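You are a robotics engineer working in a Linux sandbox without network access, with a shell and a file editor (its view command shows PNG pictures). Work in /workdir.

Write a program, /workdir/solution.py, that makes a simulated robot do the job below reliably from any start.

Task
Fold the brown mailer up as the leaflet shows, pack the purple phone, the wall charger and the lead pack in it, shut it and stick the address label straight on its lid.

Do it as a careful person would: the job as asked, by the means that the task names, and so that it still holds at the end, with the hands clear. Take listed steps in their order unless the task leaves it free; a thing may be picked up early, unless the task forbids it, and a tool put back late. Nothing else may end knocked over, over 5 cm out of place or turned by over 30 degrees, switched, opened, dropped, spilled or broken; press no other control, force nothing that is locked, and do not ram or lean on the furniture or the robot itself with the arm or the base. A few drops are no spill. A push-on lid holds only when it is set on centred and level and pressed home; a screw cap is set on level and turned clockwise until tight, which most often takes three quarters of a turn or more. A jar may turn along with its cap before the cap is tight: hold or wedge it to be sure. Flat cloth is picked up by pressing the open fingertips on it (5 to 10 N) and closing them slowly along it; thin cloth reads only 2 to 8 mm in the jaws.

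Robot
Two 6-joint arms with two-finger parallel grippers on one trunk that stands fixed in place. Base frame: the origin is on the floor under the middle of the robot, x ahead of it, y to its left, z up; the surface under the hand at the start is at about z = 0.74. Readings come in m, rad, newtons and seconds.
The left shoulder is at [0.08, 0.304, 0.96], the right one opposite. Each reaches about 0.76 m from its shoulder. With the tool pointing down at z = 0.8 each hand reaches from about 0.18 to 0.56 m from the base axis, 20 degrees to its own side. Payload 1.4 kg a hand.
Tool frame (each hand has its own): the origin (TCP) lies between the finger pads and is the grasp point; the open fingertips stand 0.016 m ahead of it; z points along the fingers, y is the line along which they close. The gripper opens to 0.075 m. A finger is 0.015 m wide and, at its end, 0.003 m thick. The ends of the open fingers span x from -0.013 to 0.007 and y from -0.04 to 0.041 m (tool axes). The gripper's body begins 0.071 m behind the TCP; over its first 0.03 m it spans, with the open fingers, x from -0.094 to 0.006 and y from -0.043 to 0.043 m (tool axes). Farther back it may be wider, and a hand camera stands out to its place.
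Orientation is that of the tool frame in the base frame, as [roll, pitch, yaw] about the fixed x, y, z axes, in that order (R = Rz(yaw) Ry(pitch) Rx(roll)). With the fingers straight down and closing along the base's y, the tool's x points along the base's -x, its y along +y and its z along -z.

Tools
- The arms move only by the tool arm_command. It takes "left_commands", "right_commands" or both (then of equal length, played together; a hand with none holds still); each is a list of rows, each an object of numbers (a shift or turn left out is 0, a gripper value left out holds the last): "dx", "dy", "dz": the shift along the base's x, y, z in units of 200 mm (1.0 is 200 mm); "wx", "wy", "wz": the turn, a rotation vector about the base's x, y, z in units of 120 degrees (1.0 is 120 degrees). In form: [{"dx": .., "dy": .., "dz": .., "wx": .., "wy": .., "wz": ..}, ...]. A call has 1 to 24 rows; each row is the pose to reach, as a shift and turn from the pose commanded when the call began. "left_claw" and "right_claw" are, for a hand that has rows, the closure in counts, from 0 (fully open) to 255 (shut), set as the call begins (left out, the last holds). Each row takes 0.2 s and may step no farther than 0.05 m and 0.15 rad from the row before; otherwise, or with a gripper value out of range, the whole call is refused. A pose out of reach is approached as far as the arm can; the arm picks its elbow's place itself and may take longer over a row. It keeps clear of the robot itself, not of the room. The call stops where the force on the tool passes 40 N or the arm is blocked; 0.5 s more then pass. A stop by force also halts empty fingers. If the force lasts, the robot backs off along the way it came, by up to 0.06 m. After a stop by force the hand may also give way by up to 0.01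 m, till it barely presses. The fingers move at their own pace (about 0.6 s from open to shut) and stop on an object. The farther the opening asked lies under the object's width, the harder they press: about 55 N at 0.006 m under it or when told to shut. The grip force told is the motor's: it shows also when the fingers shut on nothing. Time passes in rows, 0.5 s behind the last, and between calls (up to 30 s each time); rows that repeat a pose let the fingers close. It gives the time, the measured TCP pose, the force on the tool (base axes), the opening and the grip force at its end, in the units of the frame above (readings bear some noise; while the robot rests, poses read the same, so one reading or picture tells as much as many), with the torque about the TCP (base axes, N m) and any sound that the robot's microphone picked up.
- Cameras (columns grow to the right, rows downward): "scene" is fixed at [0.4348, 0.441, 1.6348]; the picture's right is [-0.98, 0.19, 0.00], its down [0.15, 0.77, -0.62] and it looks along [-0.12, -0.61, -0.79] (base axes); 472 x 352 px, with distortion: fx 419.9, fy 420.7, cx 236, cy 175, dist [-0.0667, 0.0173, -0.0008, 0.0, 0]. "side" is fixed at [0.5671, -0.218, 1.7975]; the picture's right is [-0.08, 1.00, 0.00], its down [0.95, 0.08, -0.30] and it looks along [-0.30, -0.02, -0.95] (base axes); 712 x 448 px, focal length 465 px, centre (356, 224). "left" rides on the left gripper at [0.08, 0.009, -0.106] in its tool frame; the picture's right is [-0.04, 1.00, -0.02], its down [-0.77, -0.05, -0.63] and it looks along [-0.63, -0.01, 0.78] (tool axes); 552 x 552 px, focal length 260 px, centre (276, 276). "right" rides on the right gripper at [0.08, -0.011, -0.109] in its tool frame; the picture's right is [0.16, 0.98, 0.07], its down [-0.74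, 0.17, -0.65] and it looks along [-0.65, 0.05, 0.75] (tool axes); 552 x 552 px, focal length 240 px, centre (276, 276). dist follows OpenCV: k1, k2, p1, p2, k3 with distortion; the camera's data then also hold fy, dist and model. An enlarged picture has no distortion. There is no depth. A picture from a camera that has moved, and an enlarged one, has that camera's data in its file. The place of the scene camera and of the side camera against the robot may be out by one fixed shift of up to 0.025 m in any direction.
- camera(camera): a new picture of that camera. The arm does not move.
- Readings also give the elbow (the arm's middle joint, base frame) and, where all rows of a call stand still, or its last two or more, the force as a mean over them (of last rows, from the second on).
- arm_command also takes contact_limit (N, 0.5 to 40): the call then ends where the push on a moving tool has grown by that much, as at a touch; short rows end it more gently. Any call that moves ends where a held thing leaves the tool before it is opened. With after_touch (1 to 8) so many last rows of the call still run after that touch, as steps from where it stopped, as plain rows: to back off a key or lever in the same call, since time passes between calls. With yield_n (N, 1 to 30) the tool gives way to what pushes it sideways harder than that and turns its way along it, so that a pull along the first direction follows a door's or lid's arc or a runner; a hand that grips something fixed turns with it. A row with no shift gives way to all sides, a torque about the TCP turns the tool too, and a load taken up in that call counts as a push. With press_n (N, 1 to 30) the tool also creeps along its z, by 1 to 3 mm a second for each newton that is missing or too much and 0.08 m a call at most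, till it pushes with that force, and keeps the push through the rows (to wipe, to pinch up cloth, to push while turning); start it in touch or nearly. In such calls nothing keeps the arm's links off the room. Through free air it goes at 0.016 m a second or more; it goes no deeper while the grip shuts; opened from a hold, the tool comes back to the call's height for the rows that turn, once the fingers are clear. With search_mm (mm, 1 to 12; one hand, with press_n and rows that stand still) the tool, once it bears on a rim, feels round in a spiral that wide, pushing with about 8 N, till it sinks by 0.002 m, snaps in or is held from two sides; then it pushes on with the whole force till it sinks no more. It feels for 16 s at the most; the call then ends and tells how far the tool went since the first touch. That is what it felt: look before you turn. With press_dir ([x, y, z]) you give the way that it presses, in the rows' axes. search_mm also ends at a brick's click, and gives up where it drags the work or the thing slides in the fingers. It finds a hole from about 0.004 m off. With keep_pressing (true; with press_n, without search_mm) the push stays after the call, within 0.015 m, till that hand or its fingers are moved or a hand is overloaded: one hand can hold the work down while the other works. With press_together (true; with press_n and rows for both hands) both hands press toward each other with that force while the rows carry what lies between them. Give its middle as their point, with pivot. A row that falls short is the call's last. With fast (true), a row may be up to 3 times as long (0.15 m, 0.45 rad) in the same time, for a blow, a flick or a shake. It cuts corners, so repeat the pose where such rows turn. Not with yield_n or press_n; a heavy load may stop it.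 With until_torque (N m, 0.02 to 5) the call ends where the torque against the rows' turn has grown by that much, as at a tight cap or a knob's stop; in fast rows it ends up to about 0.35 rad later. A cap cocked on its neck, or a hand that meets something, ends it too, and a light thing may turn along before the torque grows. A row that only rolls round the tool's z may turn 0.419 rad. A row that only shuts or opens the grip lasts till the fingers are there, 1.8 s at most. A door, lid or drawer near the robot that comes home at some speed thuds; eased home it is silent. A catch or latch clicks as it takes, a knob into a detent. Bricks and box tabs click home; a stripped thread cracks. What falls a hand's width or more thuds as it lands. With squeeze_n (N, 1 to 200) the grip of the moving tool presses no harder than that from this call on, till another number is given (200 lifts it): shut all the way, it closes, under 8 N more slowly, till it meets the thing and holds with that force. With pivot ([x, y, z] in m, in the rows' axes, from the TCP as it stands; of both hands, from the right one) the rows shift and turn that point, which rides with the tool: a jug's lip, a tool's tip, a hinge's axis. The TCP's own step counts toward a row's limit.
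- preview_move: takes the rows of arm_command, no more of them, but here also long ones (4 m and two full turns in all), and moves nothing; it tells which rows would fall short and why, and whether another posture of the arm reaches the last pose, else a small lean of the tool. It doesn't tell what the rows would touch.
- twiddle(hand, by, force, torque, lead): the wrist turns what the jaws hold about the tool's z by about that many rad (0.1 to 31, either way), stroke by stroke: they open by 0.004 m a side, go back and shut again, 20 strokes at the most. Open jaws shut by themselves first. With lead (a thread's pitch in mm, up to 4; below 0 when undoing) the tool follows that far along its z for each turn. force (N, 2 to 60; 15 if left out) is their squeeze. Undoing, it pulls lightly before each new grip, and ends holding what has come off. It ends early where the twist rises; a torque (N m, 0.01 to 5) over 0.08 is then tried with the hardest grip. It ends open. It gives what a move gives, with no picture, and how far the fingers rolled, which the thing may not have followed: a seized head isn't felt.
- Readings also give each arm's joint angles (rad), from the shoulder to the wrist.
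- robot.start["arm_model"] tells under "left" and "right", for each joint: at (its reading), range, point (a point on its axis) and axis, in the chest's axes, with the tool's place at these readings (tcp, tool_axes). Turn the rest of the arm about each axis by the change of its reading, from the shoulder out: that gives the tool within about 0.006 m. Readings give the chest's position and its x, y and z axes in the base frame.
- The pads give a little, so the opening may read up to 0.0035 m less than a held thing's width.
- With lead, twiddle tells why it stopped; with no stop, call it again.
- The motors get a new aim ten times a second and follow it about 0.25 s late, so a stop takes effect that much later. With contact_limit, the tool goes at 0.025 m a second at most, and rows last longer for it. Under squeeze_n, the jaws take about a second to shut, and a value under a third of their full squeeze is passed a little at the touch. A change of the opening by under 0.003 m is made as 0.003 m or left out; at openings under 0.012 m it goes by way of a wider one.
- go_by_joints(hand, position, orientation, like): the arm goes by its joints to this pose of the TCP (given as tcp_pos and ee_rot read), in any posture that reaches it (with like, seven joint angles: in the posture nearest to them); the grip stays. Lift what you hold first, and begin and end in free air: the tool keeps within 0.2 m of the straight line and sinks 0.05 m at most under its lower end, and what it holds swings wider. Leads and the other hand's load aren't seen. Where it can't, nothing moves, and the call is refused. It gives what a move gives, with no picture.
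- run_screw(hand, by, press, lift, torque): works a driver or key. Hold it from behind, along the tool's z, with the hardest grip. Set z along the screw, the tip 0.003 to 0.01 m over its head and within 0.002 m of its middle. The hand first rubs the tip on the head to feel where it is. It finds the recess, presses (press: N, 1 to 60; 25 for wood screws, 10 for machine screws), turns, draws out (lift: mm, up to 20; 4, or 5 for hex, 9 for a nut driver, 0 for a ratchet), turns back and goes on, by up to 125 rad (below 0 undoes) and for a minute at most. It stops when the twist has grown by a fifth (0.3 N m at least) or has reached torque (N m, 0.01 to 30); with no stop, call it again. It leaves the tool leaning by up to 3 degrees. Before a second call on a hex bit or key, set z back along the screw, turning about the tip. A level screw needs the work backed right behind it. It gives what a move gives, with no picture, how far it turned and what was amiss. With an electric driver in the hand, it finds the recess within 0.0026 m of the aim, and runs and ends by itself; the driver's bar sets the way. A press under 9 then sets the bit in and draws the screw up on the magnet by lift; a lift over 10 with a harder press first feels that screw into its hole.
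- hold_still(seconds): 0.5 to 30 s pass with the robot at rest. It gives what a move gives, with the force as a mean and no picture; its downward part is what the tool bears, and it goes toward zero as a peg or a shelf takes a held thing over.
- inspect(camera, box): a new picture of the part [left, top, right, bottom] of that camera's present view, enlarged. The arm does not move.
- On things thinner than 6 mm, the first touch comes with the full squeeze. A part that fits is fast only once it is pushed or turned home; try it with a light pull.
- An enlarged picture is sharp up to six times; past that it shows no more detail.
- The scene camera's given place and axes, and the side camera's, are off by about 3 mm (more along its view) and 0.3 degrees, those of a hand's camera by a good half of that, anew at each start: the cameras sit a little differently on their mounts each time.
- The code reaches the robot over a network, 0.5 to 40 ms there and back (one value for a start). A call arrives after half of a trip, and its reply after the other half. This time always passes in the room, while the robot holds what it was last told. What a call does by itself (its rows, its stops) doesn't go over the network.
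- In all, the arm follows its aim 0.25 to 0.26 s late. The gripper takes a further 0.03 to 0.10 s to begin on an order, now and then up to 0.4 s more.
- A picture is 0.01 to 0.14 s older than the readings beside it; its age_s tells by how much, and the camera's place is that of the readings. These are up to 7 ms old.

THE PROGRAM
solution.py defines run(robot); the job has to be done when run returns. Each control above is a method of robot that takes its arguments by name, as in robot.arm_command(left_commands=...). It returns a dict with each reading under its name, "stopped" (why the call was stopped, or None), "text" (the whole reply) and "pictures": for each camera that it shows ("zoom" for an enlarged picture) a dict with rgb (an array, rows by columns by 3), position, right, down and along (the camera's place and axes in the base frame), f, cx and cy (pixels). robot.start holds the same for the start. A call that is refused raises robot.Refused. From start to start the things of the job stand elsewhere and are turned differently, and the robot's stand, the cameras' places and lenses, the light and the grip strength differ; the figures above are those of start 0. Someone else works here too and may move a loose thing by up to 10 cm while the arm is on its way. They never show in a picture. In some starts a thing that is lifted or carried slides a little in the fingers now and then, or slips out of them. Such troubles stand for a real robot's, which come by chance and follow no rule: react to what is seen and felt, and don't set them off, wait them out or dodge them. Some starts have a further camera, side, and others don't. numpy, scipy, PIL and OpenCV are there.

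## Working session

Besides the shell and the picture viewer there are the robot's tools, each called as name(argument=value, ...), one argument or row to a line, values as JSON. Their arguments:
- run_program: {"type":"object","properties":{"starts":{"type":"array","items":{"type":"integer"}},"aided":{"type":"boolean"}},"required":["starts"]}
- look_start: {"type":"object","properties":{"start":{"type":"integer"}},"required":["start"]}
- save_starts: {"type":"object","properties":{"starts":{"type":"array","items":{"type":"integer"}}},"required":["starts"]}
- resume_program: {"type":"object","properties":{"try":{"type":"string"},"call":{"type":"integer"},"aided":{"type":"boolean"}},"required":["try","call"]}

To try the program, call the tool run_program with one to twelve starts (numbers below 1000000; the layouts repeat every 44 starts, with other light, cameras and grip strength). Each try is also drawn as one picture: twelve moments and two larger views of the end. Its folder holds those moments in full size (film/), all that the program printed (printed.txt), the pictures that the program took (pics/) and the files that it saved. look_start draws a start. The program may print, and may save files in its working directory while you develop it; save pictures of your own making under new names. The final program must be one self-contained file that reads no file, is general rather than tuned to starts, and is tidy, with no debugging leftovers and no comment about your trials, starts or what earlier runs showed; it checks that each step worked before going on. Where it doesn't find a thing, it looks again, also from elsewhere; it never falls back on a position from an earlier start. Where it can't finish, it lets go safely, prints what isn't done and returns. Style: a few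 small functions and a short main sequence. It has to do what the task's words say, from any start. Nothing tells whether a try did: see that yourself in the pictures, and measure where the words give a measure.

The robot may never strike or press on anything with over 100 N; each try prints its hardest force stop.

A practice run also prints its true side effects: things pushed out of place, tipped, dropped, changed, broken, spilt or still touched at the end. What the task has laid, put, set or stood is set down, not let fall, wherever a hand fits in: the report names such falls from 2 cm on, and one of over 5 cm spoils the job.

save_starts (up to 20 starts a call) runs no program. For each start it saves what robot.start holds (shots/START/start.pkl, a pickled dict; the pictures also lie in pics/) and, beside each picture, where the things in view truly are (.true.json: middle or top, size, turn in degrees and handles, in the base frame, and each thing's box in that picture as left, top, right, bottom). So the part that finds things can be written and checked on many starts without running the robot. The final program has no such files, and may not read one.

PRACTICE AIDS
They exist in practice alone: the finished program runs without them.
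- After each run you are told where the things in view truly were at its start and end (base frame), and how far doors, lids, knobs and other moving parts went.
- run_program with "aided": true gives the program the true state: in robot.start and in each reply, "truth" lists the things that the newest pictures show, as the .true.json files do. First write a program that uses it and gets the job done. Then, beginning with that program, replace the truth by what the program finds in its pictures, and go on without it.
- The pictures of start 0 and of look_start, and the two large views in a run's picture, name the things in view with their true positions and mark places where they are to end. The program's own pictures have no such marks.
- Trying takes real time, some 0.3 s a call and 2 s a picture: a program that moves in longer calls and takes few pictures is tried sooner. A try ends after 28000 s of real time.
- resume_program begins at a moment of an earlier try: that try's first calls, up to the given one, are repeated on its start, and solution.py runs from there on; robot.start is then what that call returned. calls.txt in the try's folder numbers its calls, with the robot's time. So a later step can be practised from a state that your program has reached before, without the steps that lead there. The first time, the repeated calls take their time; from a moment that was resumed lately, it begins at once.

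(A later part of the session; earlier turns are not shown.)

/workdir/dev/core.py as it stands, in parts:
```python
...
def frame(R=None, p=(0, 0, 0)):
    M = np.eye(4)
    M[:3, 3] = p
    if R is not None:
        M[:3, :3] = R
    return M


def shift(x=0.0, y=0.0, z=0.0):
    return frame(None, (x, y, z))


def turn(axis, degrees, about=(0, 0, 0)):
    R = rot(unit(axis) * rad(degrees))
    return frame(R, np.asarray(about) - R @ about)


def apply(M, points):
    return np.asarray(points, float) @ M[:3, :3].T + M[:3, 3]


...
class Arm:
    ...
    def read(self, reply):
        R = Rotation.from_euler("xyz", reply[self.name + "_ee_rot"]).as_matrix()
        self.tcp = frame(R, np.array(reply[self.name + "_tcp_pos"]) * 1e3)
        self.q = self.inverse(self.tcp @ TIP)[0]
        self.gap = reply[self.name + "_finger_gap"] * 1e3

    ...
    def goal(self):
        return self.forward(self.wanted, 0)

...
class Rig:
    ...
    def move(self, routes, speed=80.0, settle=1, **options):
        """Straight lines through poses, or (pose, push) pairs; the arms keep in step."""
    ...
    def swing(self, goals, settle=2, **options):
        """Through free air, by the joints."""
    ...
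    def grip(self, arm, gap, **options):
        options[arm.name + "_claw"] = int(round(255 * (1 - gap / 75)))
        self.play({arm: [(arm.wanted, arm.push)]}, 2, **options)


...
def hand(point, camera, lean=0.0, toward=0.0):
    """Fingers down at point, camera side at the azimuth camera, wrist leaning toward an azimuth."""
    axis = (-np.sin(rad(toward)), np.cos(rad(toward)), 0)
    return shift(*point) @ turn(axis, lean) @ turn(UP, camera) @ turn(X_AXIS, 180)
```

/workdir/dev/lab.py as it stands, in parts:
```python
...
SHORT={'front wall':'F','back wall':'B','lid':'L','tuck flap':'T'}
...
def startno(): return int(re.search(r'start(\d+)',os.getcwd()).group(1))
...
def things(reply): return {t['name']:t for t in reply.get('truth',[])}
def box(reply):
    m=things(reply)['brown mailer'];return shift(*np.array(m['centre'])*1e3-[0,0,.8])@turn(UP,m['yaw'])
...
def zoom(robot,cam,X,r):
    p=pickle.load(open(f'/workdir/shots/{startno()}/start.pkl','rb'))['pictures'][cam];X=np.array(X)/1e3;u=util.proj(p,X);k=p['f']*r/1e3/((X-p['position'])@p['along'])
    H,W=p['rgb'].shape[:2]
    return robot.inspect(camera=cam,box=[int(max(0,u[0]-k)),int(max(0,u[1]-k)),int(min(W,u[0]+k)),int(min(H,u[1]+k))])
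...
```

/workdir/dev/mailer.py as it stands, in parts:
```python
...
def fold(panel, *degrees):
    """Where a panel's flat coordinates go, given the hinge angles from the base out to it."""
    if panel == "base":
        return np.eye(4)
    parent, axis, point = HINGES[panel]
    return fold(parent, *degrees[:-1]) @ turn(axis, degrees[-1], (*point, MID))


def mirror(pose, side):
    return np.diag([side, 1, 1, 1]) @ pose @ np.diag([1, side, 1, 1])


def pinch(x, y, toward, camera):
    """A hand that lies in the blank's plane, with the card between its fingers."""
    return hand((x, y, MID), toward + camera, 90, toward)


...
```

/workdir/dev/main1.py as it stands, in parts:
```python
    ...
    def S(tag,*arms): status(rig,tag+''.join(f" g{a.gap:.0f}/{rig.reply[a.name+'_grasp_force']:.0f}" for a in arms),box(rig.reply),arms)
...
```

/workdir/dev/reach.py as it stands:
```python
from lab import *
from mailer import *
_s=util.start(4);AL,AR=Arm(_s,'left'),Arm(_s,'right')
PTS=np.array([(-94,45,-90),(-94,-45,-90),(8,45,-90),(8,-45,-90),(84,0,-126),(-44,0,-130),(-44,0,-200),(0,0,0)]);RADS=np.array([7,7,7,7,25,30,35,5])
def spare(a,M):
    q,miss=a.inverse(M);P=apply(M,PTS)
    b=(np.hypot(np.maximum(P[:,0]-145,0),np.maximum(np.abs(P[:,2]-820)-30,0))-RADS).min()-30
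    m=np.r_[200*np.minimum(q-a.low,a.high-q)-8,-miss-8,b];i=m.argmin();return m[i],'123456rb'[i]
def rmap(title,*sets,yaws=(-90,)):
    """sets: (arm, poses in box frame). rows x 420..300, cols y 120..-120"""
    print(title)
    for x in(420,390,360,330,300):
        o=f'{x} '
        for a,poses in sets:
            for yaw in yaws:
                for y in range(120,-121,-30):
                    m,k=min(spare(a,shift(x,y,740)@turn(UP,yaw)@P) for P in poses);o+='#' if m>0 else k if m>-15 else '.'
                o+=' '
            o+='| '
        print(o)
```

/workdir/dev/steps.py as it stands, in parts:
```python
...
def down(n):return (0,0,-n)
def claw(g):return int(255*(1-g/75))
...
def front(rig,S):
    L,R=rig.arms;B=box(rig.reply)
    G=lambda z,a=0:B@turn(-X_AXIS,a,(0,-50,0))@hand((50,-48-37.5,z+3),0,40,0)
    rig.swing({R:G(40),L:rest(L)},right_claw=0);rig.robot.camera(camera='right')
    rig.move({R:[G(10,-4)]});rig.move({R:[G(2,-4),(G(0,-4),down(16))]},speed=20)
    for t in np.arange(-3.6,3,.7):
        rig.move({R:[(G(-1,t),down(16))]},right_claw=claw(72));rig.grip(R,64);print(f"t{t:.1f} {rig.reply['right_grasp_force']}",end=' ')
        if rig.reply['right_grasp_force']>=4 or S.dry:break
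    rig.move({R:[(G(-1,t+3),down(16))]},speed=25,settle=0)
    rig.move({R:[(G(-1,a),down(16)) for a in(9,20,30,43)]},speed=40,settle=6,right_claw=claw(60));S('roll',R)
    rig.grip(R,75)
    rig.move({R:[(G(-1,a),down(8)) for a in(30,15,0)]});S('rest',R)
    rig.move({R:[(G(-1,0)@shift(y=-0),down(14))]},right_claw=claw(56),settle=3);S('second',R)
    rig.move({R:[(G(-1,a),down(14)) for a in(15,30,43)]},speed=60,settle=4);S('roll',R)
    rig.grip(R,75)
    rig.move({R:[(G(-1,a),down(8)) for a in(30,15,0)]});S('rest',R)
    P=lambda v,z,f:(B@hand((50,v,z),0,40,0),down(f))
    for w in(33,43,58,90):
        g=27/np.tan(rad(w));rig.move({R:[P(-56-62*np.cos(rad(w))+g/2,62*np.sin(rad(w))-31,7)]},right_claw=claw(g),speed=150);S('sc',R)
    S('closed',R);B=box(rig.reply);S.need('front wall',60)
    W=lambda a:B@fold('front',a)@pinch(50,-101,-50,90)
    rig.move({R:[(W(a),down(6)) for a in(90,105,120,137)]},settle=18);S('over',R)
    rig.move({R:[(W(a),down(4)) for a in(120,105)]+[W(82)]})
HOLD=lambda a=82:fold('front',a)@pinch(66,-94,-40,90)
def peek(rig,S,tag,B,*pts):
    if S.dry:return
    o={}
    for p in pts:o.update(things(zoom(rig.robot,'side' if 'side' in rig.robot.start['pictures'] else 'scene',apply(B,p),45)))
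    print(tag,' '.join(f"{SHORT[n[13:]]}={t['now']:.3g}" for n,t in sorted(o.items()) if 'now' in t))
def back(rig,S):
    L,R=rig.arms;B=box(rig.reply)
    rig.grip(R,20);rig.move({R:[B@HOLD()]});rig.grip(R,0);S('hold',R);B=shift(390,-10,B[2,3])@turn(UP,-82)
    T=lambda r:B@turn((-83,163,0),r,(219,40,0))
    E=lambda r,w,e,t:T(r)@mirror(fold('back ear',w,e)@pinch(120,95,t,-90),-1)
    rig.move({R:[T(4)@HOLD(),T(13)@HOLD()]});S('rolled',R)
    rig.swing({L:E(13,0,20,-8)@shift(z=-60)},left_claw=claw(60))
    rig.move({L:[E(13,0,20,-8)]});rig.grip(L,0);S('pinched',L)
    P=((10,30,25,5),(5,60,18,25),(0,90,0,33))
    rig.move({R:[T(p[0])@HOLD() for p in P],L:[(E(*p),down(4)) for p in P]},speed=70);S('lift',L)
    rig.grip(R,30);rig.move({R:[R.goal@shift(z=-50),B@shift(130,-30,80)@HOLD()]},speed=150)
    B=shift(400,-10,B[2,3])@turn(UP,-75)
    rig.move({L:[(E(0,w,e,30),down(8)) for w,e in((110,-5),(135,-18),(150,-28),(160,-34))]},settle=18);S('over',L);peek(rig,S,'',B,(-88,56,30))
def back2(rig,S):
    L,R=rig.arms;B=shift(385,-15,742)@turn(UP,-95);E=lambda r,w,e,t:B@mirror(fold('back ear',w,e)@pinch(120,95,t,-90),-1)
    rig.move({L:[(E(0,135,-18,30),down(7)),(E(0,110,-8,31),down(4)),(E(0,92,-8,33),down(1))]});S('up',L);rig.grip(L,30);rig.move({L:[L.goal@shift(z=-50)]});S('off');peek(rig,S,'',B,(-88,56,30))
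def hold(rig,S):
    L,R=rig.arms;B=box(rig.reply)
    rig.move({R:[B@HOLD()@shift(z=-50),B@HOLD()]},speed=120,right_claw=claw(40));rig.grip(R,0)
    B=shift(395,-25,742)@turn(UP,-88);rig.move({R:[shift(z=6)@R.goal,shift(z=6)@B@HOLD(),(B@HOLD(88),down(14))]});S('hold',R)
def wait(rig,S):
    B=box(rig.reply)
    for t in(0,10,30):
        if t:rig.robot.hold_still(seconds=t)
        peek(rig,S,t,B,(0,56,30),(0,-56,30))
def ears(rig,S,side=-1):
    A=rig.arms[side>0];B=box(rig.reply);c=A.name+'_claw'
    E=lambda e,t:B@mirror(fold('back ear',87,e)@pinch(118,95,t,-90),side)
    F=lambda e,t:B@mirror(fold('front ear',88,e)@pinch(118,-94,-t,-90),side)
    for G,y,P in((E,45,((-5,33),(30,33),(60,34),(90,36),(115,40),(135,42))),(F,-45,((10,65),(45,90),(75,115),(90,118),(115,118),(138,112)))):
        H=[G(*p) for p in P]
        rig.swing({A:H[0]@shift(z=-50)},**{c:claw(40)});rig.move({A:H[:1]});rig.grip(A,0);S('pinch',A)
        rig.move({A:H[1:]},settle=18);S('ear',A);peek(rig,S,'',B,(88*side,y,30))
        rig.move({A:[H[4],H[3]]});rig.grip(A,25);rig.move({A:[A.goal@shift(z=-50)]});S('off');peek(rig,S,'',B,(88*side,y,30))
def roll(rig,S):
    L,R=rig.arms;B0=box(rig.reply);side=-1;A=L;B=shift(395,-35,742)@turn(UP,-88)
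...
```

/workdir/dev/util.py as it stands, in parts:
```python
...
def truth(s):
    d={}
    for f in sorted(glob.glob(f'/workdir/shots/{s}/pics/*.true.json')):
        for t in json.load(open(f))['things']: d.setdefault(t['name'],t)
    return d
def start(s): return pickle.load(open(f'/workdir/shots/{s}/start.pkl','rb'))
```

View /tmp/m.png

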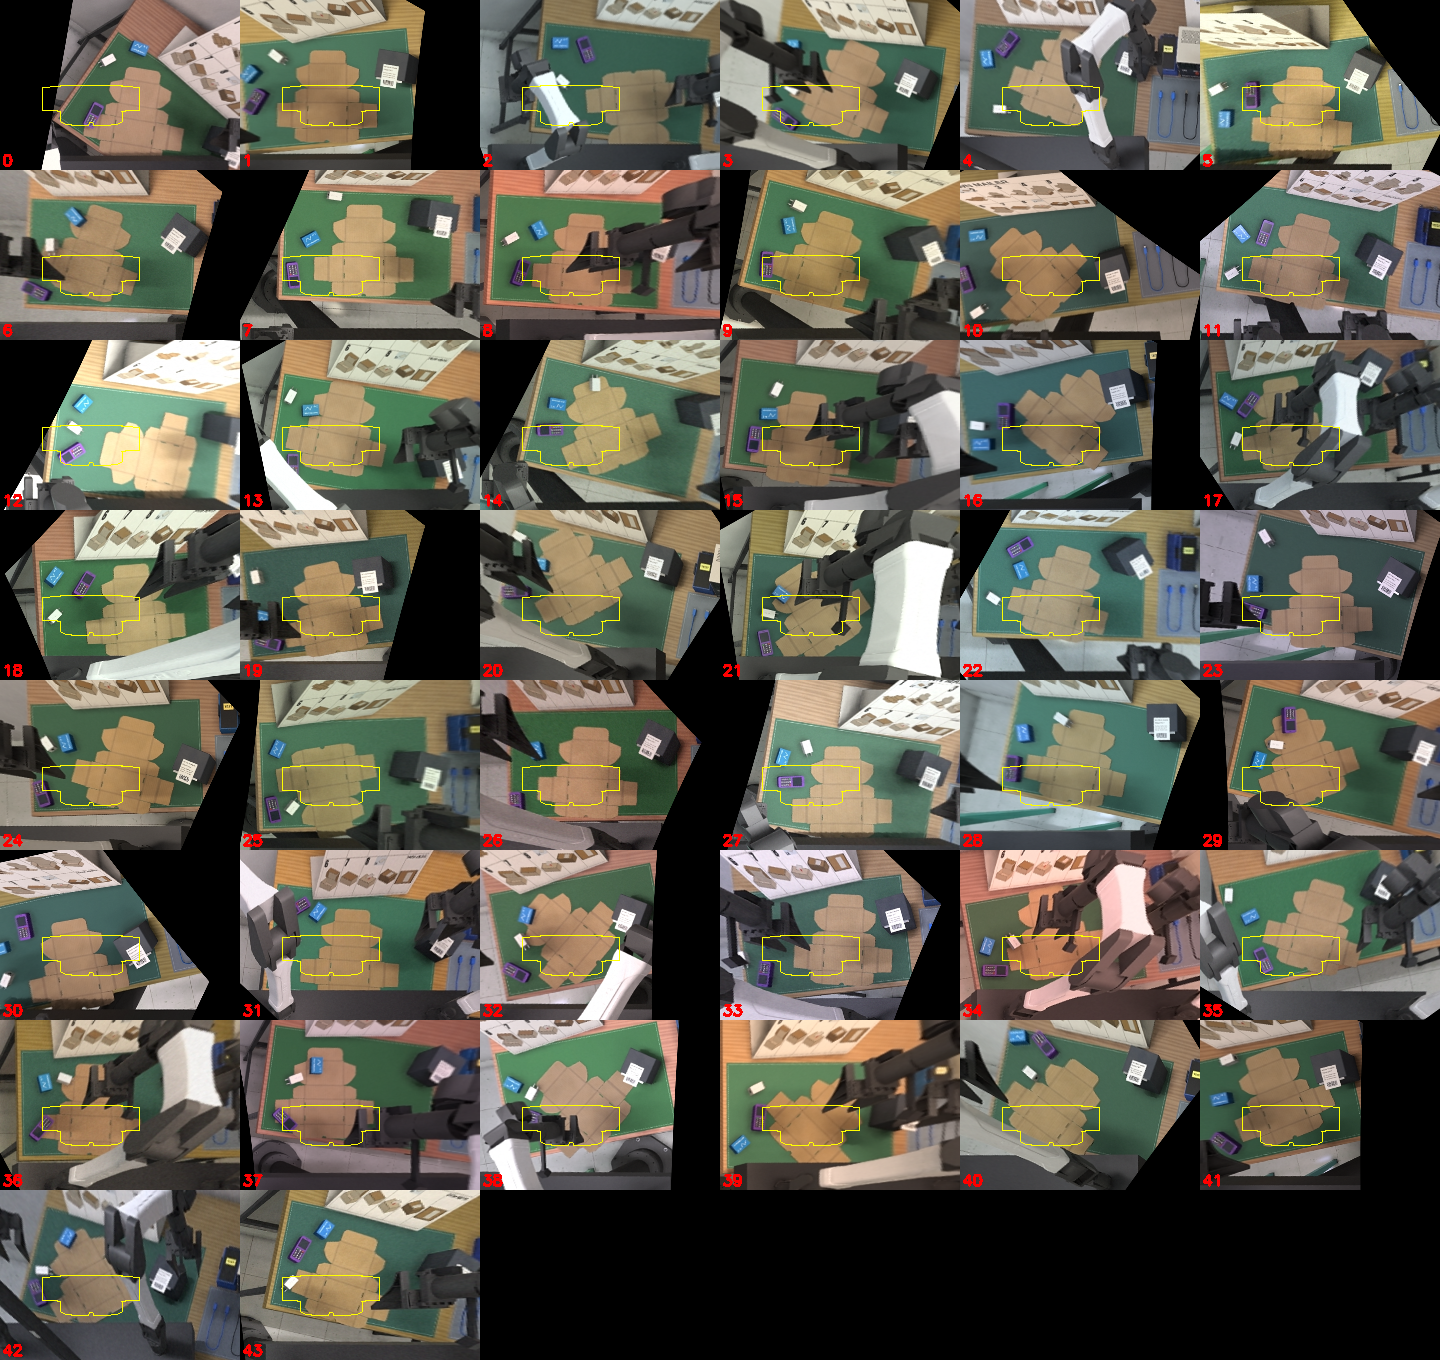

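```bash
cd /workdir && python3 - <<'E'
s=open('dev/steps.py').read()
a=s.index("    W=lambda a:B@fold('front',a)")
s=s[:a]+'''def peek(rig,S,tag,B,*pts):
    if S.dry:return
    o={}
    for p in pts:o.update(things(zoom(rig.robot,'side' if 'side' in rig.robot.start['pictures'] else 'scene',apply(B,p),14)))
    print(tag,' '.join(f"{SHORT[n[13:]]}={t['now']:.3g}" for n,t in sorted(o.items()) if 'now' in t and abs(t['now'])>2.5))
def place(B,x,y,yaw):return shift(x,y,B[2,3])@turn(UP,yaw)
def seen(rig,S,B):return B if S.dry else shift(z=B[2,3]-box(rig.reply)[2,3])@box(rig.reply)
def over(rig,S):
    L,R=rig.arms;B=place(box(rig.reply),390,0,-104)
    W=lambda a:B@fold('front',a)@pinch(50,-101,-50,90)
    rig.move({R:[(W(a),down(7)) for a in(105,125,145)]});S('over',R)
    D=frame(W(145)[:3,:3],W(163)[:3,3])@shift(y=0)
    rig.move({R:[(shift(z=-3)@D,down(9))]},right_claw=claw(7),settle=2);S('press',R)
    rig.move({R:[(R.goal,R.force*UP)]},settle=16);S('press',R)
    rig.move({R:[(W(145),down(6))]});rig.grip(R,0);S('back',R)
    rig.move({R:[(W(a),down(4)) for a in(125,110)]+[W(92)]});rig.grip(R,20);S('rest',R)
HOLD=lambda a=90:fold('front',a)@pinch(50,-92,-50,90)
def back(rig,S):
    L,R=rig.arms;B=box(rig.reply)
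    rig.move({R:[B@HOLD()]});rig.grip(R,0);B=place(B,390,-10,-82)
    T=lambda r:B@turn((-83,163,0),r,(219,40,0))
    E=lambda r,w,e,t:T(r)@mirror(fold('back ear',w,e)@pinch(122,99,t,-90)@shift(z=10),-1)
    rig.move({R:[T(4)@HOLD(),T(13)@HOLD()]});S('rolled',R)
    rig.swing({L:E(13,0,20,-8)@shift(z=-60)},left_claw=claw(60))
    rig.move({L:[E(13,0,20,-8)]});rig.grip(L,0);S('pinched',L)
    P=((10,30,25,5),(5,60,18,22),(0,90,0,30))
    rig.move({R:[T(p[0])@HOLD() for p in P],L:[(E(*p),down(4)) for p in P]},speed=70);S('lift',L)
    rig.grip(R,30);rig.move({R:[R.goal@shift(z=-50),B@shift(150,-30,80)@HOLD()]},speed=150)
    B=place(B,400,-10,-75)
    rig.move({L:[(E(0,w,e,30),down(8)) for w,e in((110,-5),(135,-18),(156,-32))]},settle=18);S('over',L)
    B=place(B,385,-10,-92)
    rig.move({L:[(E(0,135,-18,30),down(7)),(E(0,110,-8,30),down(4)),E(0,89,0,30)]});S('up',L)
    rig.move({L:[(L.goal,down(10))]});S('hold',L);rig.B=B
def ear(rig,S,side,which,held=False):
    A=rig.arms[side>0];B=seen(rig,S,getattr(rig,'B',box(rig.reply)));c=A.name+'_claw'
    if which=='back':H=[B@mirror(fold('back ear',88,e)@pinch(122,99,t,-90)@shift(z=10),side) for e,t in((0,30),(30,30),(60,32),(90,35),(115,39),(138,42))]
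    else:H=[B@mirror(fold('front ear',88,e)@pinch(118,-94,-t,-90),side) for e,t in((10,65),(45,90),(75,115),(90,118),(115,118),(140,112))]
    if not held:
        rig.swing({A:H[0]@shift(z=-55)},**{c:claw(40)});rig.move({A:H[:1]});rig.grip(A,0);S('pinch',A)
    rig.move({A:H[1:]},settle=18);S('ear',A)
    rig.move({A:[H[4],H[3]]});rig.grip(A,25);rig.move({A:[A.goal@shift(z=-50),shift(z=30)@A.goal@shift(z=-50)]});S('off');peek(rig,S,'',B,(0,56,55),(0,-56,55))
def roll(rig,S,side):
    A=rig.arms[side>0];O=rig.arms[side<0];B=seen(rig,S,getattr(rig,'B',box(rig.reply)));c=A.name+'_claw';G=O.goal
    def H(p,lean,gap=0,back=15):return B@mirror(shift(*p)@turn(Y_AXIS,lean)@hand((0,0,0),-90,back,-90)@shift(y=-gap/2),side)
    rig.move({O:[B@turn(Y_AXIS,-6*side,(-219*side,0,0))@inv(B)@G]});rig.swing({A:H((250,-5,80),55)},**{c:255})
    rig.move({A:[H((240,-5,25),55),H((195,-5,14),55)]});S('under',A)
    rig.move({O:[(B@fold('back',-12*(side>0))@inv(B)@G,down(10))]});S('down',A,O);B=seen(rig,S,B)
    Q=lambda o,t,z=-1.5:apply(fold('inner',o,t,t),(200,-5,z))
    for o,t,l in((30,9,55),(60,8,45),(86,12,30)):
        rig.move({A:[H(Q(o,t,-5),l)]});S('up',A)
    rig.move({O:[(G,down(10))]});peek(rig,S,'',B,(0,56,55),(0,-56,55))
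    rig.move({A:[H(Q(90,28,-2),20,40),H(Q(90,45,0),10,70)]},**{c:claw(70)});S('over',A)
    for t,g in((60,55),(72,40),(82,22)):
        rig.move({A:[(H(Q(90,t,0),0,g),down(2))]},**{c:claw(g)});S('in',A)
    rig.move({A:[H(Q(90,90,0),0,6)]},settle=4,**{c:255});S('shut',A);rig.robot.camera(camera=A.name)
    rig.grip(A,30);S('open',A);peek(rig,S,'',B,(0,56,55),(0,-56,55),(88*side,0,60));rig.grip(A,0);rig.move({A:[(A.goal,down(10))]})
def right(rig,S):ear(rig,S,1,'back');ear(rig,S,1,'front')
def rollr(rig,S):roll(rig,S,1)
def left(rig,S):ear(rig,S,-1,'back',True);ear(rig,S,-1,'front')
def rolll(rig,S):roll(rig,S,-1)
'''
open('dev/steps.py','w').write(s)
E
./steps over,back,right,rollr,left,rolll 036_start4:25
```

```text
start 4 t 202.9
  HANDS (11, 92, 73) 1 ('j4', 'j4')
  ARMS (11, 92, 73) 1 ('j5', 'j5')
  HANDS (11, 92, 74) 1 ('j5', 'motor')
  ARMS (11, 92, 74) 1 ('j5', 'j5')
```

```bash
cd /workdir && python3 - <<'E'
s=open('dev/steps.py').read()
s=s.replace(";rig.grip(A,0);rig.move({A:[(A.goal,down(10))]})",";rig.move({A:[shift(z=70)@A.goal]})")
s=s.replace("def left(rig,S):ear(","def left(rig,S):\n    R=rig.right;B=seen(rig,S,getattr(rig,'B',box(rig.reply)));H=B@fold('front',88)@pinch(56,-98,-42,90)\n    rig.swing({R:H@shift(z=-60)});rig.move({R:[H]});rig.grip(R,0);rig.move({R:[(H,down(12))]});S('hold',R)\n    ear(")
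open('dev/steps.py','w').write(s)
E
./steps over,back,right,rollr,left,rolll 036_start4:25
```

```text
start 4 t 209.1
  HANDS (11, 95, 73) 1 ('cam', 'f1')
  HANDS (11, 95, 74) 6 ('j5', 'rail')
```

```bash
cd /workdir && ./steps over,back,right,rollr
```

```text
(no output)
```

resume_program(
  try="036_start4",
  call=25,
  aided=true,
)

```text
start 4: the program ran to its end; ended at 86 s after 20 calls; force stops 0; side effects: mailer left back ear is still touched; mailer left dust is still touched; picture: runs/044_start4/film.png
truly, at the start (base frame, m): brown mailer middle [0.408, -0.012, 0.743], turned -110.0 degrees; purple phone middle [0.622, 0.203, 0.75], turned -127.0 degrees; brown mailer inside top [0.412, -0.013, 0.744], turned -110.0 degrees; wall charger middle [0.33, 0.228, 0.75], turned -94.0 degrees; lead pack middle [0.555, 0.292, 0.75], turned -172.0 degrees; address label middle [0.488, -0.35, 0.817], turned -110.0 degrees; blue phone plug middle [0.396, -0.473, 0.746], turned -95.0 degrees; blue usb plug middle [0.391, -0.528, 0.747], turned -95.0 degrees; blue lead middle [0.286, -0.491, 0.744]; black banana plug middle [0.388, -0.586, 0.748], turned -95.0 degrees; black lead middle [0.275, -0.604, 0.744]; black banana plug middle [0.383, -0.642, 0.748], turned -95.0 degrees; label feeder middle [0.526, -0.364, 0.78], turned -110.0 degrees; red banana plug middle [0.378, -0.701, 0.748], turned -95.0 degrees; brown mailer right inner wall middle [0.344, -0.189, 0.743], turned to 0.0 degrees (shut 90.0, open 0.0); brown mailer right wall top middle [0.355, -0.158, 0.743], turned to 0.0 degrees (shut 90.0, open 0.0)
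truly, at the end (base frame, m): brown mailer middle [0.41, -0.031, 0.744], turned -75.0 degrees; purple phone middle [0.622, 0.203, 0.75], turned -127.0 degrees; brown mailer inside top [0.414, -0.029, 0.745], turned -75.0 degrees; wall charger middle [0.33, 0.228, 0.75], turned -94.0 degrees; lead pack middle [0.555, 0.292, 0.75], turned -172.0 degrees; address label middle [0.488, -0.35, 0.817], turned -110.0 degrees; brown mailer left back ear middle [0.442, 0.094, 0.774], turned to -17.5 degrees (shut 90.0, open 0.0); brown mailer left lid wing middle [0.438, 0.085, 0.863], turned to -11.1 degrees (shut 90.0, open 0.0); brown mailer left outer wall middle [0.378, 0.087, 0.745], turned to 0.5 degrees (shut 90.0, open 0.0); brown mailer left wall top middle [0.369, 0.119, 0.746], turned to 1.1 degrees (shut 90.0, open 0.0); brown mailer left inner wall middle [0.36, 0.151, 0.747], turned to 1.1 degrees (shut 90.0, open 0.0); brown mailer left front ear middle [0.322, 0.062, 0.774], turned to -4.6 degrees (shut 90.0, open 0.0); brown mailer back wall middle [0.464, -0.016, 0.775], turned to 89.1 degrees (shut 90.0, open 0.0); brown mailer right front ear middle [0.382, -0.156, 0.772], turned to -4.6 degrees (shut 90.0, open 0.0); brown mailer lid middle [0.461, -0.017, 0.861], turned to 5.0 degrees (shut 90.0, open 0.0); brown mailer right inner wall middle [0.459, -0.212, 0.744], turned to 0.7 degrees (shut 90.0, open 0.0)
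truly, parts that move: brown mailer right inner wall turns from 90 (shut) to 0 (open) degrees: 0 at the start, 0 to 1.2 on the way, 0.7 at the end; brown mailer right wall top turns from 90 (shut) to 0 (open) degrees: 0 at the start, 0 to 1.2 on the way, 1.2 at the end; brown mailer left outer wall turns from 90 (shut) to 0 (open) degrees: -0 at the start, -0 to 2 on the way, 0.5 at the end; brown mailer right outer wall turns from 90 (shut) to 0 (open) degrees: -0 at the start, -0 to 1.2 on the way, 0.8 at the end; brown mailer left wall top turns from 90 (shut) to 0 (open) degrees: 0 at the start, 0 to 1.2 on the way, 1.1 at the end; brown mailer left inner wall turns from 90 (shut) to 0 (open) degrees: 0 at the start, 0 to 1.1 on the way, 1.1 at the end; brown mailer left front ear turns from 90 (shut) to 0 (open) degrees: -0 at the start, -17.4 to 0.3 on the way, -4.6 at the end; brown mailer left back ear turns from 90 (shut) to 0 (open) degrees: 0 at the start, -27.4 to 21 on the way, -17.5 at the end
```

```bash
cd /workdir && ./last
```

```text
## /workdir/runs/044_start4
resumed 036_start4 25 0.24
#26 over g2/17: [402, 5, 743] -101 F=142 |r [50.9 -17.7 27.9] f[0.6 -3.1 -7.2]
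#27 press g8/4: [401, 5, 743] -101 F=146 lfe=-8.8 rfe=-8.8 |r [56. -22.2 14.3] f[-1.4 -0.5 -9.9]
#28 press g8/4: [401, 5, 743] -101 F=149 lfe=-17.4 rfe=-17.4 |r [56.4 -23. 11.8] f[-0.8 -0.6 -10.2]
#30 back g1/58: [402, 5, 743] -102 F=144 lfe=-10.2 rfe=-10.2 |r [57.5 -30.7 16. ] f[0.5 0.4 -4.4]
#32 rest g20/0: [392, 6, 743] -104 F=85.9 lfe=-4.6 rfe=-4.6 |r [55.5 -53.1 45.5] f[-0.1 0.1 -0.2]
#35 rolled g2/58: [397, -18, 785] -83 t12 F=88.6 lfe=-4.6 rfe=-4.6 |r [57.5 -50.9 35.7] f[-1.1 -0.7 0.2]
#38 pinched g1/57: [395, -18, 789] -83 t12 F=91.2 lbe=21 rfe=-4.6 |l [-112.5 98.3 21.6] f[-0.1 -0.5 0.1]
#39 lift g1/58: [381, -12, 744] -84 t1 F=93.4 lbe=3 lfe=-4.6 rfe=-4.6 |l [-118.6 56.7 36.6] f[2.4 1.5 -7. ]
#43 over g1/58: [374, -34, 743] -78 B=149 lbe=-27.4 lfe=-4.6 lw=-13 rfe=-4.6 |l [-116.3 33.1 28. ] f[-1.1 5.2 -9.1]
#44 up g1/58: [412, -28, 745] -76 t1 B=90.3 lbe=-15.6 lfe=-4.6 lw=-10.2 L=5.7 rfe=-4.6 |l [-116.4 66. 36.5] f[-0.4 -0.8 0.3]
#45 hold g1/58: [410, -31, 744] -75 B=89.1 lbe=-17.5 lfe=-4.6 lw=-11.1 L=5 rfe=-4.6 |l [-120.3 66.5 33.3] f[-0.2 -0.2 -9.8]
ERR right misses by 28 at [  -1.   73.   38.   96.   32. -121.]
```

```bash
cd /workdir && cat > /tmp/a.py <<'E'
import sys;sys.path.insert(0,'/workdir/dev')
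from clear import *
BE=lambda e,t,w=88:fold('back ear',w,e)@pinch(122,99,t,-90)@shift(z=10)
FE=[fold('front ear',88,e)@pinch(118,-94,-t,-90) for e,t in((10,65),(45,90),(75,115),(90,118),(115,118),(140,112))]
RB=[BE(0,30)@shift(z=-50)]+[BE(e,t) for e,t in((0,30),(30,30),(60,32),(90,35),(115,39),(135,42))]
H=lambda p,lean,gap=0,back=15:shift(*p)@turn(Y_AXIS,lean)@hand((0,0,0),-90,back,-90)@shift(y=-gap/2)
RO=[H((240,-5,25),55),H((195,-5,14),55),H((130,-5,95),45),H((45,-5,65),10,70),H((85,-5,20),0)]
rmap('Lhold | Rback | Rfront | Rroll',(AL,[mirror(BE(-15,30,w),-1) for w in(88,78)]),(AR,RB),(AR,FE),(AR,RO),yaws=(-100,-90,-80))
E
python3 /tmp/a.py
```

```text
Lhold | Rback | Rfront | Rroll
420 ......... .....rrrr 4######## | ..####### .r######6 r#####6.. | ..6###### ######### ######### | ######### ######### ######### | 
390 ......... ...4##### .######## | .4####### r#######6 ######6.. | ...###### ######### ######### | ######### ######### ######### | 
360 .......4r ..6###### .######## | .66###### r#######. ######6.. | ......... 6bbbbbbbb ######### | bbbbbbbbb ######### ######### | 
330 ....6#### ..6###### .6####### | ...6bbbb3 #######6. ######6.. | ......... ......... ......... | ......... ######### ######### | 
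300 ....6#### ..6###### .6####### | ......... ......... bbbbbb6.. | ......... ......... ......... | ......... ......... bbbbbbbbb | 
```

```bash
cd /workdir && python3 - <<'E'
s=open('dev/steps.py').read()
a=s.index("    B=place(B,385,-10,-92)");b=s.index("def ear(")
s=s[:a]+'''def back2(rig,S):
    L,R=rig.arms;B=place(box(rig.reply),378,0,-86)
    E=lambda r,w,e,t:B@mirror(fold('back ear',w,e)@pinch(122,99,t,-90)@shift(z=10),-1)
    rig.move({L:[(E(0,135,-20,30),down(7)),(E(0,110,-15,30),down(4)),E(0,88,-15,30)]});S('up',L)
    rig.move({L:[(L.goal,down(10))]});S('hold',L);rig.B=B
'''+s[b:]
open('dev/steps.py','w').write(s)
E
./steps back2,right,rollr 044_start4:43
```

```text
start 4 t 147.3
  TABLE left (11, 93, 82) 6 cam
```

resume_program(
  try="044_start4",
  call=43,
  aided=true,
)

```text
start 4: the program ran to its end; ended at 127 s after 23 calls; force stops 0; side effects: mailer left back ear is still touched; mailer left dust is still touched; picture: runs/045_start4/film.png
truly, at the start (base frame, m): brown mailer middle [0.408, -0.012, 0.743], turned -110.0 degrees; purple phone middle [0.622, 0.203, 0.75], turned -127.0 degrees; brown mailer inside top [0.412, -0.013, 0.744], turned -110.0 degrees; wall charger middle [0.33, 0.228, 0.75], turned -94.0 degrees; lead pack middle [0.555, 0.292, 0.75], turned -172.0 degrees; address label middle [0.488, -0.35, 0.817], turned -110.0 degrees; blue phone plug middle [0.396, -0.473, 0.746], turned -95.0 degrees; blue usb plug middle [0.391, -0.528, 0.747], turned -95.0 degrees; blue lead middle [0.286, -0.491, 0.744]; black banana plug middle [0.388, -0.586, 0.748], turned -95.0 degrees; black lead middle [0.275, -0.604, 0.744]; black banana plug middle [0.383, -0.642, 0.748], turned -95.0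 degrees; label feeder middle [0.526, -0.364, 0.78], turned -110.0 degrees; red banana plug middle [0.378, -0.701, 0.748], turned -95.0 degrees; brown mailer right inner wall middle [0.344, -0.189, 0.743], turned to 0.0 degrees (shut 90.0, open 0.0); brown mailer right wall top middle [0.355, -0.158, 0.743], turned to 0.0 degrees (shut 90.0, open 0.0)
truly, at the end (base frame, m): brown mailer middle [0.397, -0.013, 0.757], turned -71.0 degrees; purple phone middle [0.622, 0.203, 0.75], turned -127.0 degrees; brown mailer inside top [0.401, -0.011, 0.759], turned -71.0 degrees; wall charger middle [0.331, 0.231, 0.75], turned -91.0 degrees; lead pack middle [0.555, 0.292, 0.75], turned -172.0 degrees; address label middle [0.488, -0.35, 0.817], turned -110.0 degrees; brown mailer left back ear middle [0.426, 0.116, 0.782], turned to -29.8 degrees (shut 90.0, open 0.0); brown mailer right front ear middle [0.382, -0.118, 0.797], turned to 69.3 degrees (shut 90.0, open 0.0); brown mailer left lid wing middle [0.419, 0.115, 0.871], turned to -8.2 degrees (shut 90.0, open 0.0); brown mailer left outer wall middle [0.358, 0.103, 0.749], turned to 2.0 degrees (shut 90.0, open 0.0); brown mailer left wall top middle [0.347, 0.134, 0.748], turned to 0.6 degrees (shut 90.0, open 0.0); brown mailer left inner wall middle [0.336, 0.165, 0.747], turned to 0.6 degrees (shut 90.0, open 0.0); brown mailer right lid wing middle [0.484, -0.085, 0.887], turned to -1.0 degrees (shut 90.0, open 0.0); brown mailer front wall middle [0.331, -0.033, 0.781], turned to 67.8 degrees (shut 90.0, open 0.0); brown mailer right outer wall middle [0.436, -0.128, 0.767], turned to 0.4 degrees (shut 90.0, open 0.0); brown mailer back wall middle [0.45, 0.008, 0.792], turned to 83.9 degrees (shut 90.0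, open 0.0)
truly, parts that move: brown mailer right inner wall turns from 90 (shut) to 0 (open) degrees: 0 at the start, 0 to 1.2 on the way, 0.7 at the end; brown mailer right wall top turns from 90 (shut) to 0 (open) degrees: 0 at the start, 0 to 1.2 on the way, 0.6 at the end; brown mailer right front ear turns from 90 (shut) to 0 (open) degrees: 0 at the start, -17.4 to 122.6 on the way, 69.3 at the end; brown mailer front wall turns from 90 (shut) to 0 (open) degrees: 85.9 at the start, 46.3 to 148.8 on the way, 67.8 at the end; brown mailer right outer wall turns from 90 (shut) to 0 (open) degrees: 0 at the start, 0 to 1.2 on the way, 0.4 at the end; brown mailer right back ear turns from 90 (shut) to 0 (open) degrees: 0 at the start, -6.5 to 0.1 on the way, -6.5 at the end; brown mailer back wall turns from 90 (shut) to 0 (open) degrees: -0 at the start, -2.1 to 148.9 on the way, 83.9 at the end; brown mailer left front ear turns from 90 (shut) to 0 (open) degrees: 0.3 at the start, -17.4 to 0.3 on the way, -4.6 at the end
```

```bash
cd /workdir && ./last
```

```text
## /workdir/runs/045_start4
resumed 044_start4 43 0.18
#44 up g1/58: [389, -9, 744] -81 t1 B=89.5 lbe=-19.6 lfe=-4.6 lw=-10.9 L=4 rfe=-4.6 |l [-116.3 66.9 37. ] f[-0.5 -1.2 0.6]
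#45 hold g1/58: [386, -10, 743] -81 B=89.6 lbe=-20.6 lfe=-4.6 lw=-11.8 L=3.8 rfe=-4.6 |l [-118.8 67.4 33.3] f[-0.8 -0.7 -8.9]
#48 pinch g0/45: [386, -10, 743] -81 lbe=-20.6 lw=-11.7 rbe=-6.5 |r [155.7 62.5 62.8] f[-11.5 4.8 -3.3]
#50 ear g0/44: [400, -13, 743] -72 B=88.4 F=85.5 lbe=-28.7 lw=-16 L=2.8 rbe=-6.5 rfe=-4.6 |r [61.3 15.5 38.5] f[1.4 1. -2.6]
#53 off: [398, -13, 743] -73 F=85.5 lbe=-27.5 lw=-15.3 L=2.9 rfe=-4.6
 F=85.5 lbe=-27.5 lw=-15.3 L=2.9 rfe=-4.6
#58 pinch g1/58: [395, -12, 743] -75 lbe=-26.1 lw=-14 rbe=-6.5 rfe=11.7 |r [122. -47.8 39.7] f[-0.4 0.6 -0.4]
#60 ear g4/58: [420, -19, 744] -57 B=87.6 F=48.4 lbe=-45 lw=-8.9 rfe=123 |r [67. -59.6 46.7] f[-6.2 0.8 -4.4]
#63 off: [406, -14, 743] -67 B=87.7 F=67.8 lbe=-33.6 lw=-8.9 rfe=69.3
 B=87.7 F=67.8 lbe=-33.6 lw=-8.9 rfe=69.3
ERR right misses by 21 at [-11.  77.  32.  94.  35. -39.]
```

```bash
cd /workdir
python3 - <<'E'
s=open('dev/steps.py').read()
a=s.index("def back2(")
s=s[:a]+'''def back2(rig,S):
    L,R=rig.arms;B=place(box(rig.reply),385,-10,-95)
    E=lambda r,w,e,t:B@mirror(fold('back ear',w,e)@pinch(122,99,t,-90)@shift(z=10),-1)
    rig.move({L:[(E(0,135,-20,30),down(7)),(E(0,110,-15,30),down(4)),E(0,86,-12,30)]});S('up',L);rig.B=B
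GRIP=lambda side,a=88:mirror(fold('front',a)@pinch(60 if side>0 else 56,-100,-41,90),side)
def hold(rig,S,side):
    A=rig.arms[side>0];B=seen(rig,S);H=B@GRIP(side,86)
    rig.swing({A:H@shift(z=-60)},**{A.name+'_claw':claw(40)});rig.move({A:[H]});rig.grip(A,0);rig.move({A:[(H,down(12))]});S('hold',A)
def ear(rig,S,side,which,held=False):
    A=rig.arms[side>0];B=seen(rig,S);c=A.name+'_claw'
    if which=='back':H=[B@mirror(fold('back ear',85,e)@pinch(122,99,t,-90)@shift(z=10),side) for e,t in((0,30),(30,30),(60,32),(90,36),(115,41),(135,46))]
    else:H=[B@mirror(fold('front ear',86,e)@pinch(118,-94,-t,-90),side) for e,t in((10,65),(45,90),(75,115),(90,118),(115,118),(140,112))]
    if not held:
        rig.swing({A:H[0]@shift(z=-55)},**{c:claw(40)});rig.move({A:H[:1]});rig.grip(A,0);S('pinch',A)
    rig.move({A:H[1:]},settle=18);S('ear',A)
    rig.move({A:[H[4],H[3]]});rig.grip(A,25);rig.move({A:[A.goal@shift(z=-50),shift(z=30)@A.goal@shift(z=-50)]});S('off')
def rollpose(B,side):
    def H(p,lean,gap=0,back=15):return B@mirror(shift(*p)@turn(Y_AXIS,lean)@hand((0,0,0),-90,back,-90)@shift(y=-gap/2),side)
    return H,lambda o,t,z=-1.5:apply(fold('inner',o,t,t),(202,-5,z))
def roll(rig,S,side):
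    A=rig.arms[side>0];O=rig.arms[side<0];B=seen(rig,S);c=A.name+'_claw';G=O.goal;H,Q=rollpose(B,side)
    rig.move({O:[B@turn(Y_AXIS,-6*side,(-(219 if side<0 else 92)*side,0,0))@inv(B)@G],A:[shift(y=-60*side,z=20)@A.goal]});rig.swing({A:H((250,-5,80),55)},**{c:252})
    rig.move({A:[H((240,-5,25),55),H((195,-5,14),55)]});S('under',A)
    rig.move({O:[(B@fold('front',-5)@inv(B)@G,down(12))]});S('down',A,O);B=seen(rig,S);H,Q=rollpose(B,side)
    for o,t,l in((30,9,55),(60,8,45),(84,14,30)):
        rig.move({A:[H(Q(o,t,-5),l)]});S('up',A)
    rig.move({O:[(G,down(12))],A:[H(Q(88,28,-2),20,40),(H(Q(89,45,0),10,66),down(2)),(H(Q(90,55,0),5,66),down(3))]},**{c:claw(66)});S('over',A)
def finish(rig,S,side):
    A=rig.arms[side>0];O=rig.arms[side<0];B=seen(rig,S);c=A.name+'_claw';H,Q=rollpose(B,side)
    N=lambda w,l:B@mirror(fold('lid',w,l)@pinch(52,246,40,-90),-side)
    rig.grip(O,25);rig.move({O:[O.goal@shift(z=-70),O.goal@shift(z=-130)]},speed=150,settle=0)
    rig.swing({O:N(80,0)@shift(z=-60)},**{O.name+'_claw':0});rig.move({O:[N(80,0)]});S('at',A,O)
    rig.move({O:[N(91,0),N(91,12)]},**{O.name+'_claw':claw(12)});S('lid',A,O)
    for t in(65,74):
        rig.move({A:[(H(Q(90,t,0),0,66),down(5))]});S('in',A)
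    rig.move({A:[(H(Q(90,80,0),0,30),down(4)),(H(Q(90,90,0),0,6),down(2))]},settle=4,**{c:255});S('shut',A);rig.robot.camera(camera=A.name)
    rig.move({A:[A.pose]});rig.grip(A,30);S('open',A)
    rig.move({O:[N(86,0),N(86,0)@shift(z=-80)],A:[shift(z=70)@A.goal]});S('off');peek(rig,S,'',B,(0,56,55),(0,-56,55),(88*side,0,60))
def left(rig,S):hold(rig,S,1);ear(rig,S,-1,'back',True);ear(rig,S,-1,'front')
def rolll(rig,S):roll(rig,S,-1)
def finl(rig,S):finish(rig,S,-1)
def right(rig,S):
    L,R=rig.arms;hold(rig,S,-1);B=seen(rig,S);rig.B=C=place(B,385,50,-92);G=C@inv(B)@L.pose
    rig.move({L:[L.pose,shift(z=8)@L.pose,shift(z=8)@G,(G,down(12))]});S('moved',L)
    ear(rig,S,1,'back');ear(rig,S,1,'front')
def rollr(rig,S):roll(rig,S,1)
def finr(rig,S):finish(rig,S,1)
'''
s=s.replace("def seen(rig,S,B):return B if S.dry else shift(z=B[2,3]-box(rig.reply)[2,3])@box(rig.reply)","def seen(rig,S):\n    B=getattr(rig,'B',box(rig.reply)) if S.dry else box(rig.reply)\n    return shift(z=util.truth(startno())['brown mailer']['centre'][2]*1e3-.8-B[2,3])@B")
open('dev/steps.py','w').write(s)
E
./steps back2,left,rolll,finl,right,rollr,finr 044_start4:43
```

```text
start 4 t 240.3
  HANDS (11, 104, 80) 2 ('cam', 'f2')
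  HANDS (11, 110, 80) 1 ('f1', 'cam')
  REACH left (11, 112, 97) -24 [  5.  48.  43.  95.  38. -85.]
```

```bash
cd /workdir && python3 - <<'E'
s=open('dev/steps.py').read()
s=s.replace("(115,41),(135,46))]","(112,41),(129,45))]")
s=s.replace("N=lambda w,l:B@mirror(fold('lid',w,l)@pinch(52,246,40,-90),-side)","N=lambda w,l:B@mirror(hand(apply(fold('lid',w,l),(52,246,0)),-10,50,-10),-side)")
open('dev/steps.py','w').write(s)
E
./steps back2,left,rolll,finl,right,rollr,finr 044_start4:43
```

```text
start 4 t 238.1
```

resume_program(
  try="044_start4",
  call=43,
  aided=true,
)

```text
start 4: the program ran to its end; ended at 246 s after 85 calls; force stops 0; side effects: mailer right inner is still touched; picture: runs/046_start4/film.png
truly, at the start (base frame, m): brown mailer middle [0.408, -0.012, 0.743], turned -110.0 degrees; purple phone middle [0.622, 0.203, 0.75], turned -127.0 degrees; brown mailer inside top [0.412, -0.013, 0.744], turned -110.0 degrees; wall charger middle [0.33, 0.228, 0.75], turned -94.0 degrees; lead pack middle [0.555, 0.292, 0.75], turned -172.0 degrees; address label middle [0.488, -0.35, 0.817], turned -110.0 degrees; blue phone plug middle [0.396, -0.473, 0.746], turned -95.0 degrees; blue usb plug middle [0.391, -0.528, 0.747], turned -95.0 degrees; blue lead middle [0.286, -0.491, 0.744]; black banana plug middle [0.388, -0.586, 0.748], turned -95.0 degrees; black lead middle [0.275, -0.604, 0.744]; black banana plug middle [0.383, -0.642, 0.748], turned -95.0 degrees; label feeder middle [0.526, -0.364, 0.78], turned -110.0 degrees; red banana plug middle [0.378, -0.701, 0.748], turned -95.0 degrees; brown mailer right inner wall middle [0.344, -0.189, 0.743], turned to 0.0 degrees (shut 90.0, open 0.0); brown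 mailer right wall top middle [0.355, -0.158, 0.743], turned to 0.0 degrees (shut 90.0, open 0.0)
truly, at the end (base frame, m): brown mailer middle [0.366, 0.103, 0.746], turned -85.0 degrees; purple phone middle [0.622, 0.203, 0.75], turned -127.0 degrees; brown mailer inside top [0.37, 0.103, 0.747], turned -85.0 degrees; wall charger middle [0.329, 0.236, 0.75], turned -92.0 degrees; lead pack middle [0.555, 0.292, 0.75], turned -172.0 degrees; address label middle [0.488, -0.35, 0.817], turned -110.0 degrees; brown mailer right inner wall middle [0.382, -0.033, 0.829], turned to 1.0 degrees (shut 90.0, open 0.0); brown mailer right wall top middle [0.379, -0.027, 0.797], turned to 27.1 degrees (shut 90.0, open 0.0); brown mailer tuck flap middle [0.455, 0.11, 0.938], turned to 1.2 degrees (shut 90.0, open 0.0); brown mailer right lid wing middle [0.457, 0.004, 0.857], turned to 0.3 degrees (shut 90.0, open 0.0); brown mailer right front ear middle [0.337, 0.007, 0.782], turned to 79.4 degrees (shut 90.0, open 0.0); brown mailer right outer wall middle [0.376, -0.007, 0.771], turned to 51.2 degrees (shut 90.0, open 0.0); brown mailer right back ear middle [0.417, 0.011, 0.779], turned to 74.3 degrees (shut 90.0, open 0.0); brown mailer left lid wing middle [0.446, 0.214, 0.856], turned to -15.6 degrees (shut 90.0, open 0.0); brown mailer lid middle [0.448, 0.109, 0.856], turned to 15.3 degrees (shut 90.0, open 0.0); brown mailer front wall middle [0.305, 0.098, 0.78], turned to 78.0 degrees (shut 90.0, open 0.0)
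truly, parts that move: brown mailer right inner wall turns from 90 (shut) to 0 (open) degrees: 0 at the start, -10.4 to 16.1 on the way, 1 at the end; brown mailer right wall top turns from 90 (shut) to 0 (open) degrees: 0 at the start, 0 to 34.2 on the way, 27.1 at the end; brown mailer left back ear turns from 90 (shut) to 0 (open) degrees: -27.4 at the start, -27.4 to 121.6 on the way, 69 at the end; brown mailer left outer wall turns from 90 (shut) to 0 (open) degrees: 0.8 at the start, -0 to 89.4 on the way, 30.9 at the end; brown mailer left wall top turns from 90 (shut) to 0 (open) degrees: 1.2 at the start, 0.6 to 23.2 on the way, 23 at the end; brown mailer left inner wall turns from 90 (shut) to 0 (open) degrees: 1.1 at the start, -6.8 to 15.6 on the way, 0.8 at the end; brown mailer left lid wing turns from 90 (shut) to 0 (open) degrees: -13 at the start, -28.9 to -10.4 on the way, -15.6 at the end; brown mailer left front ear turns from 90 (shut) to 0 (open) degrees: -4.6 at the start, -4.6 to 139.9 on the way, 71.4 at the end
```

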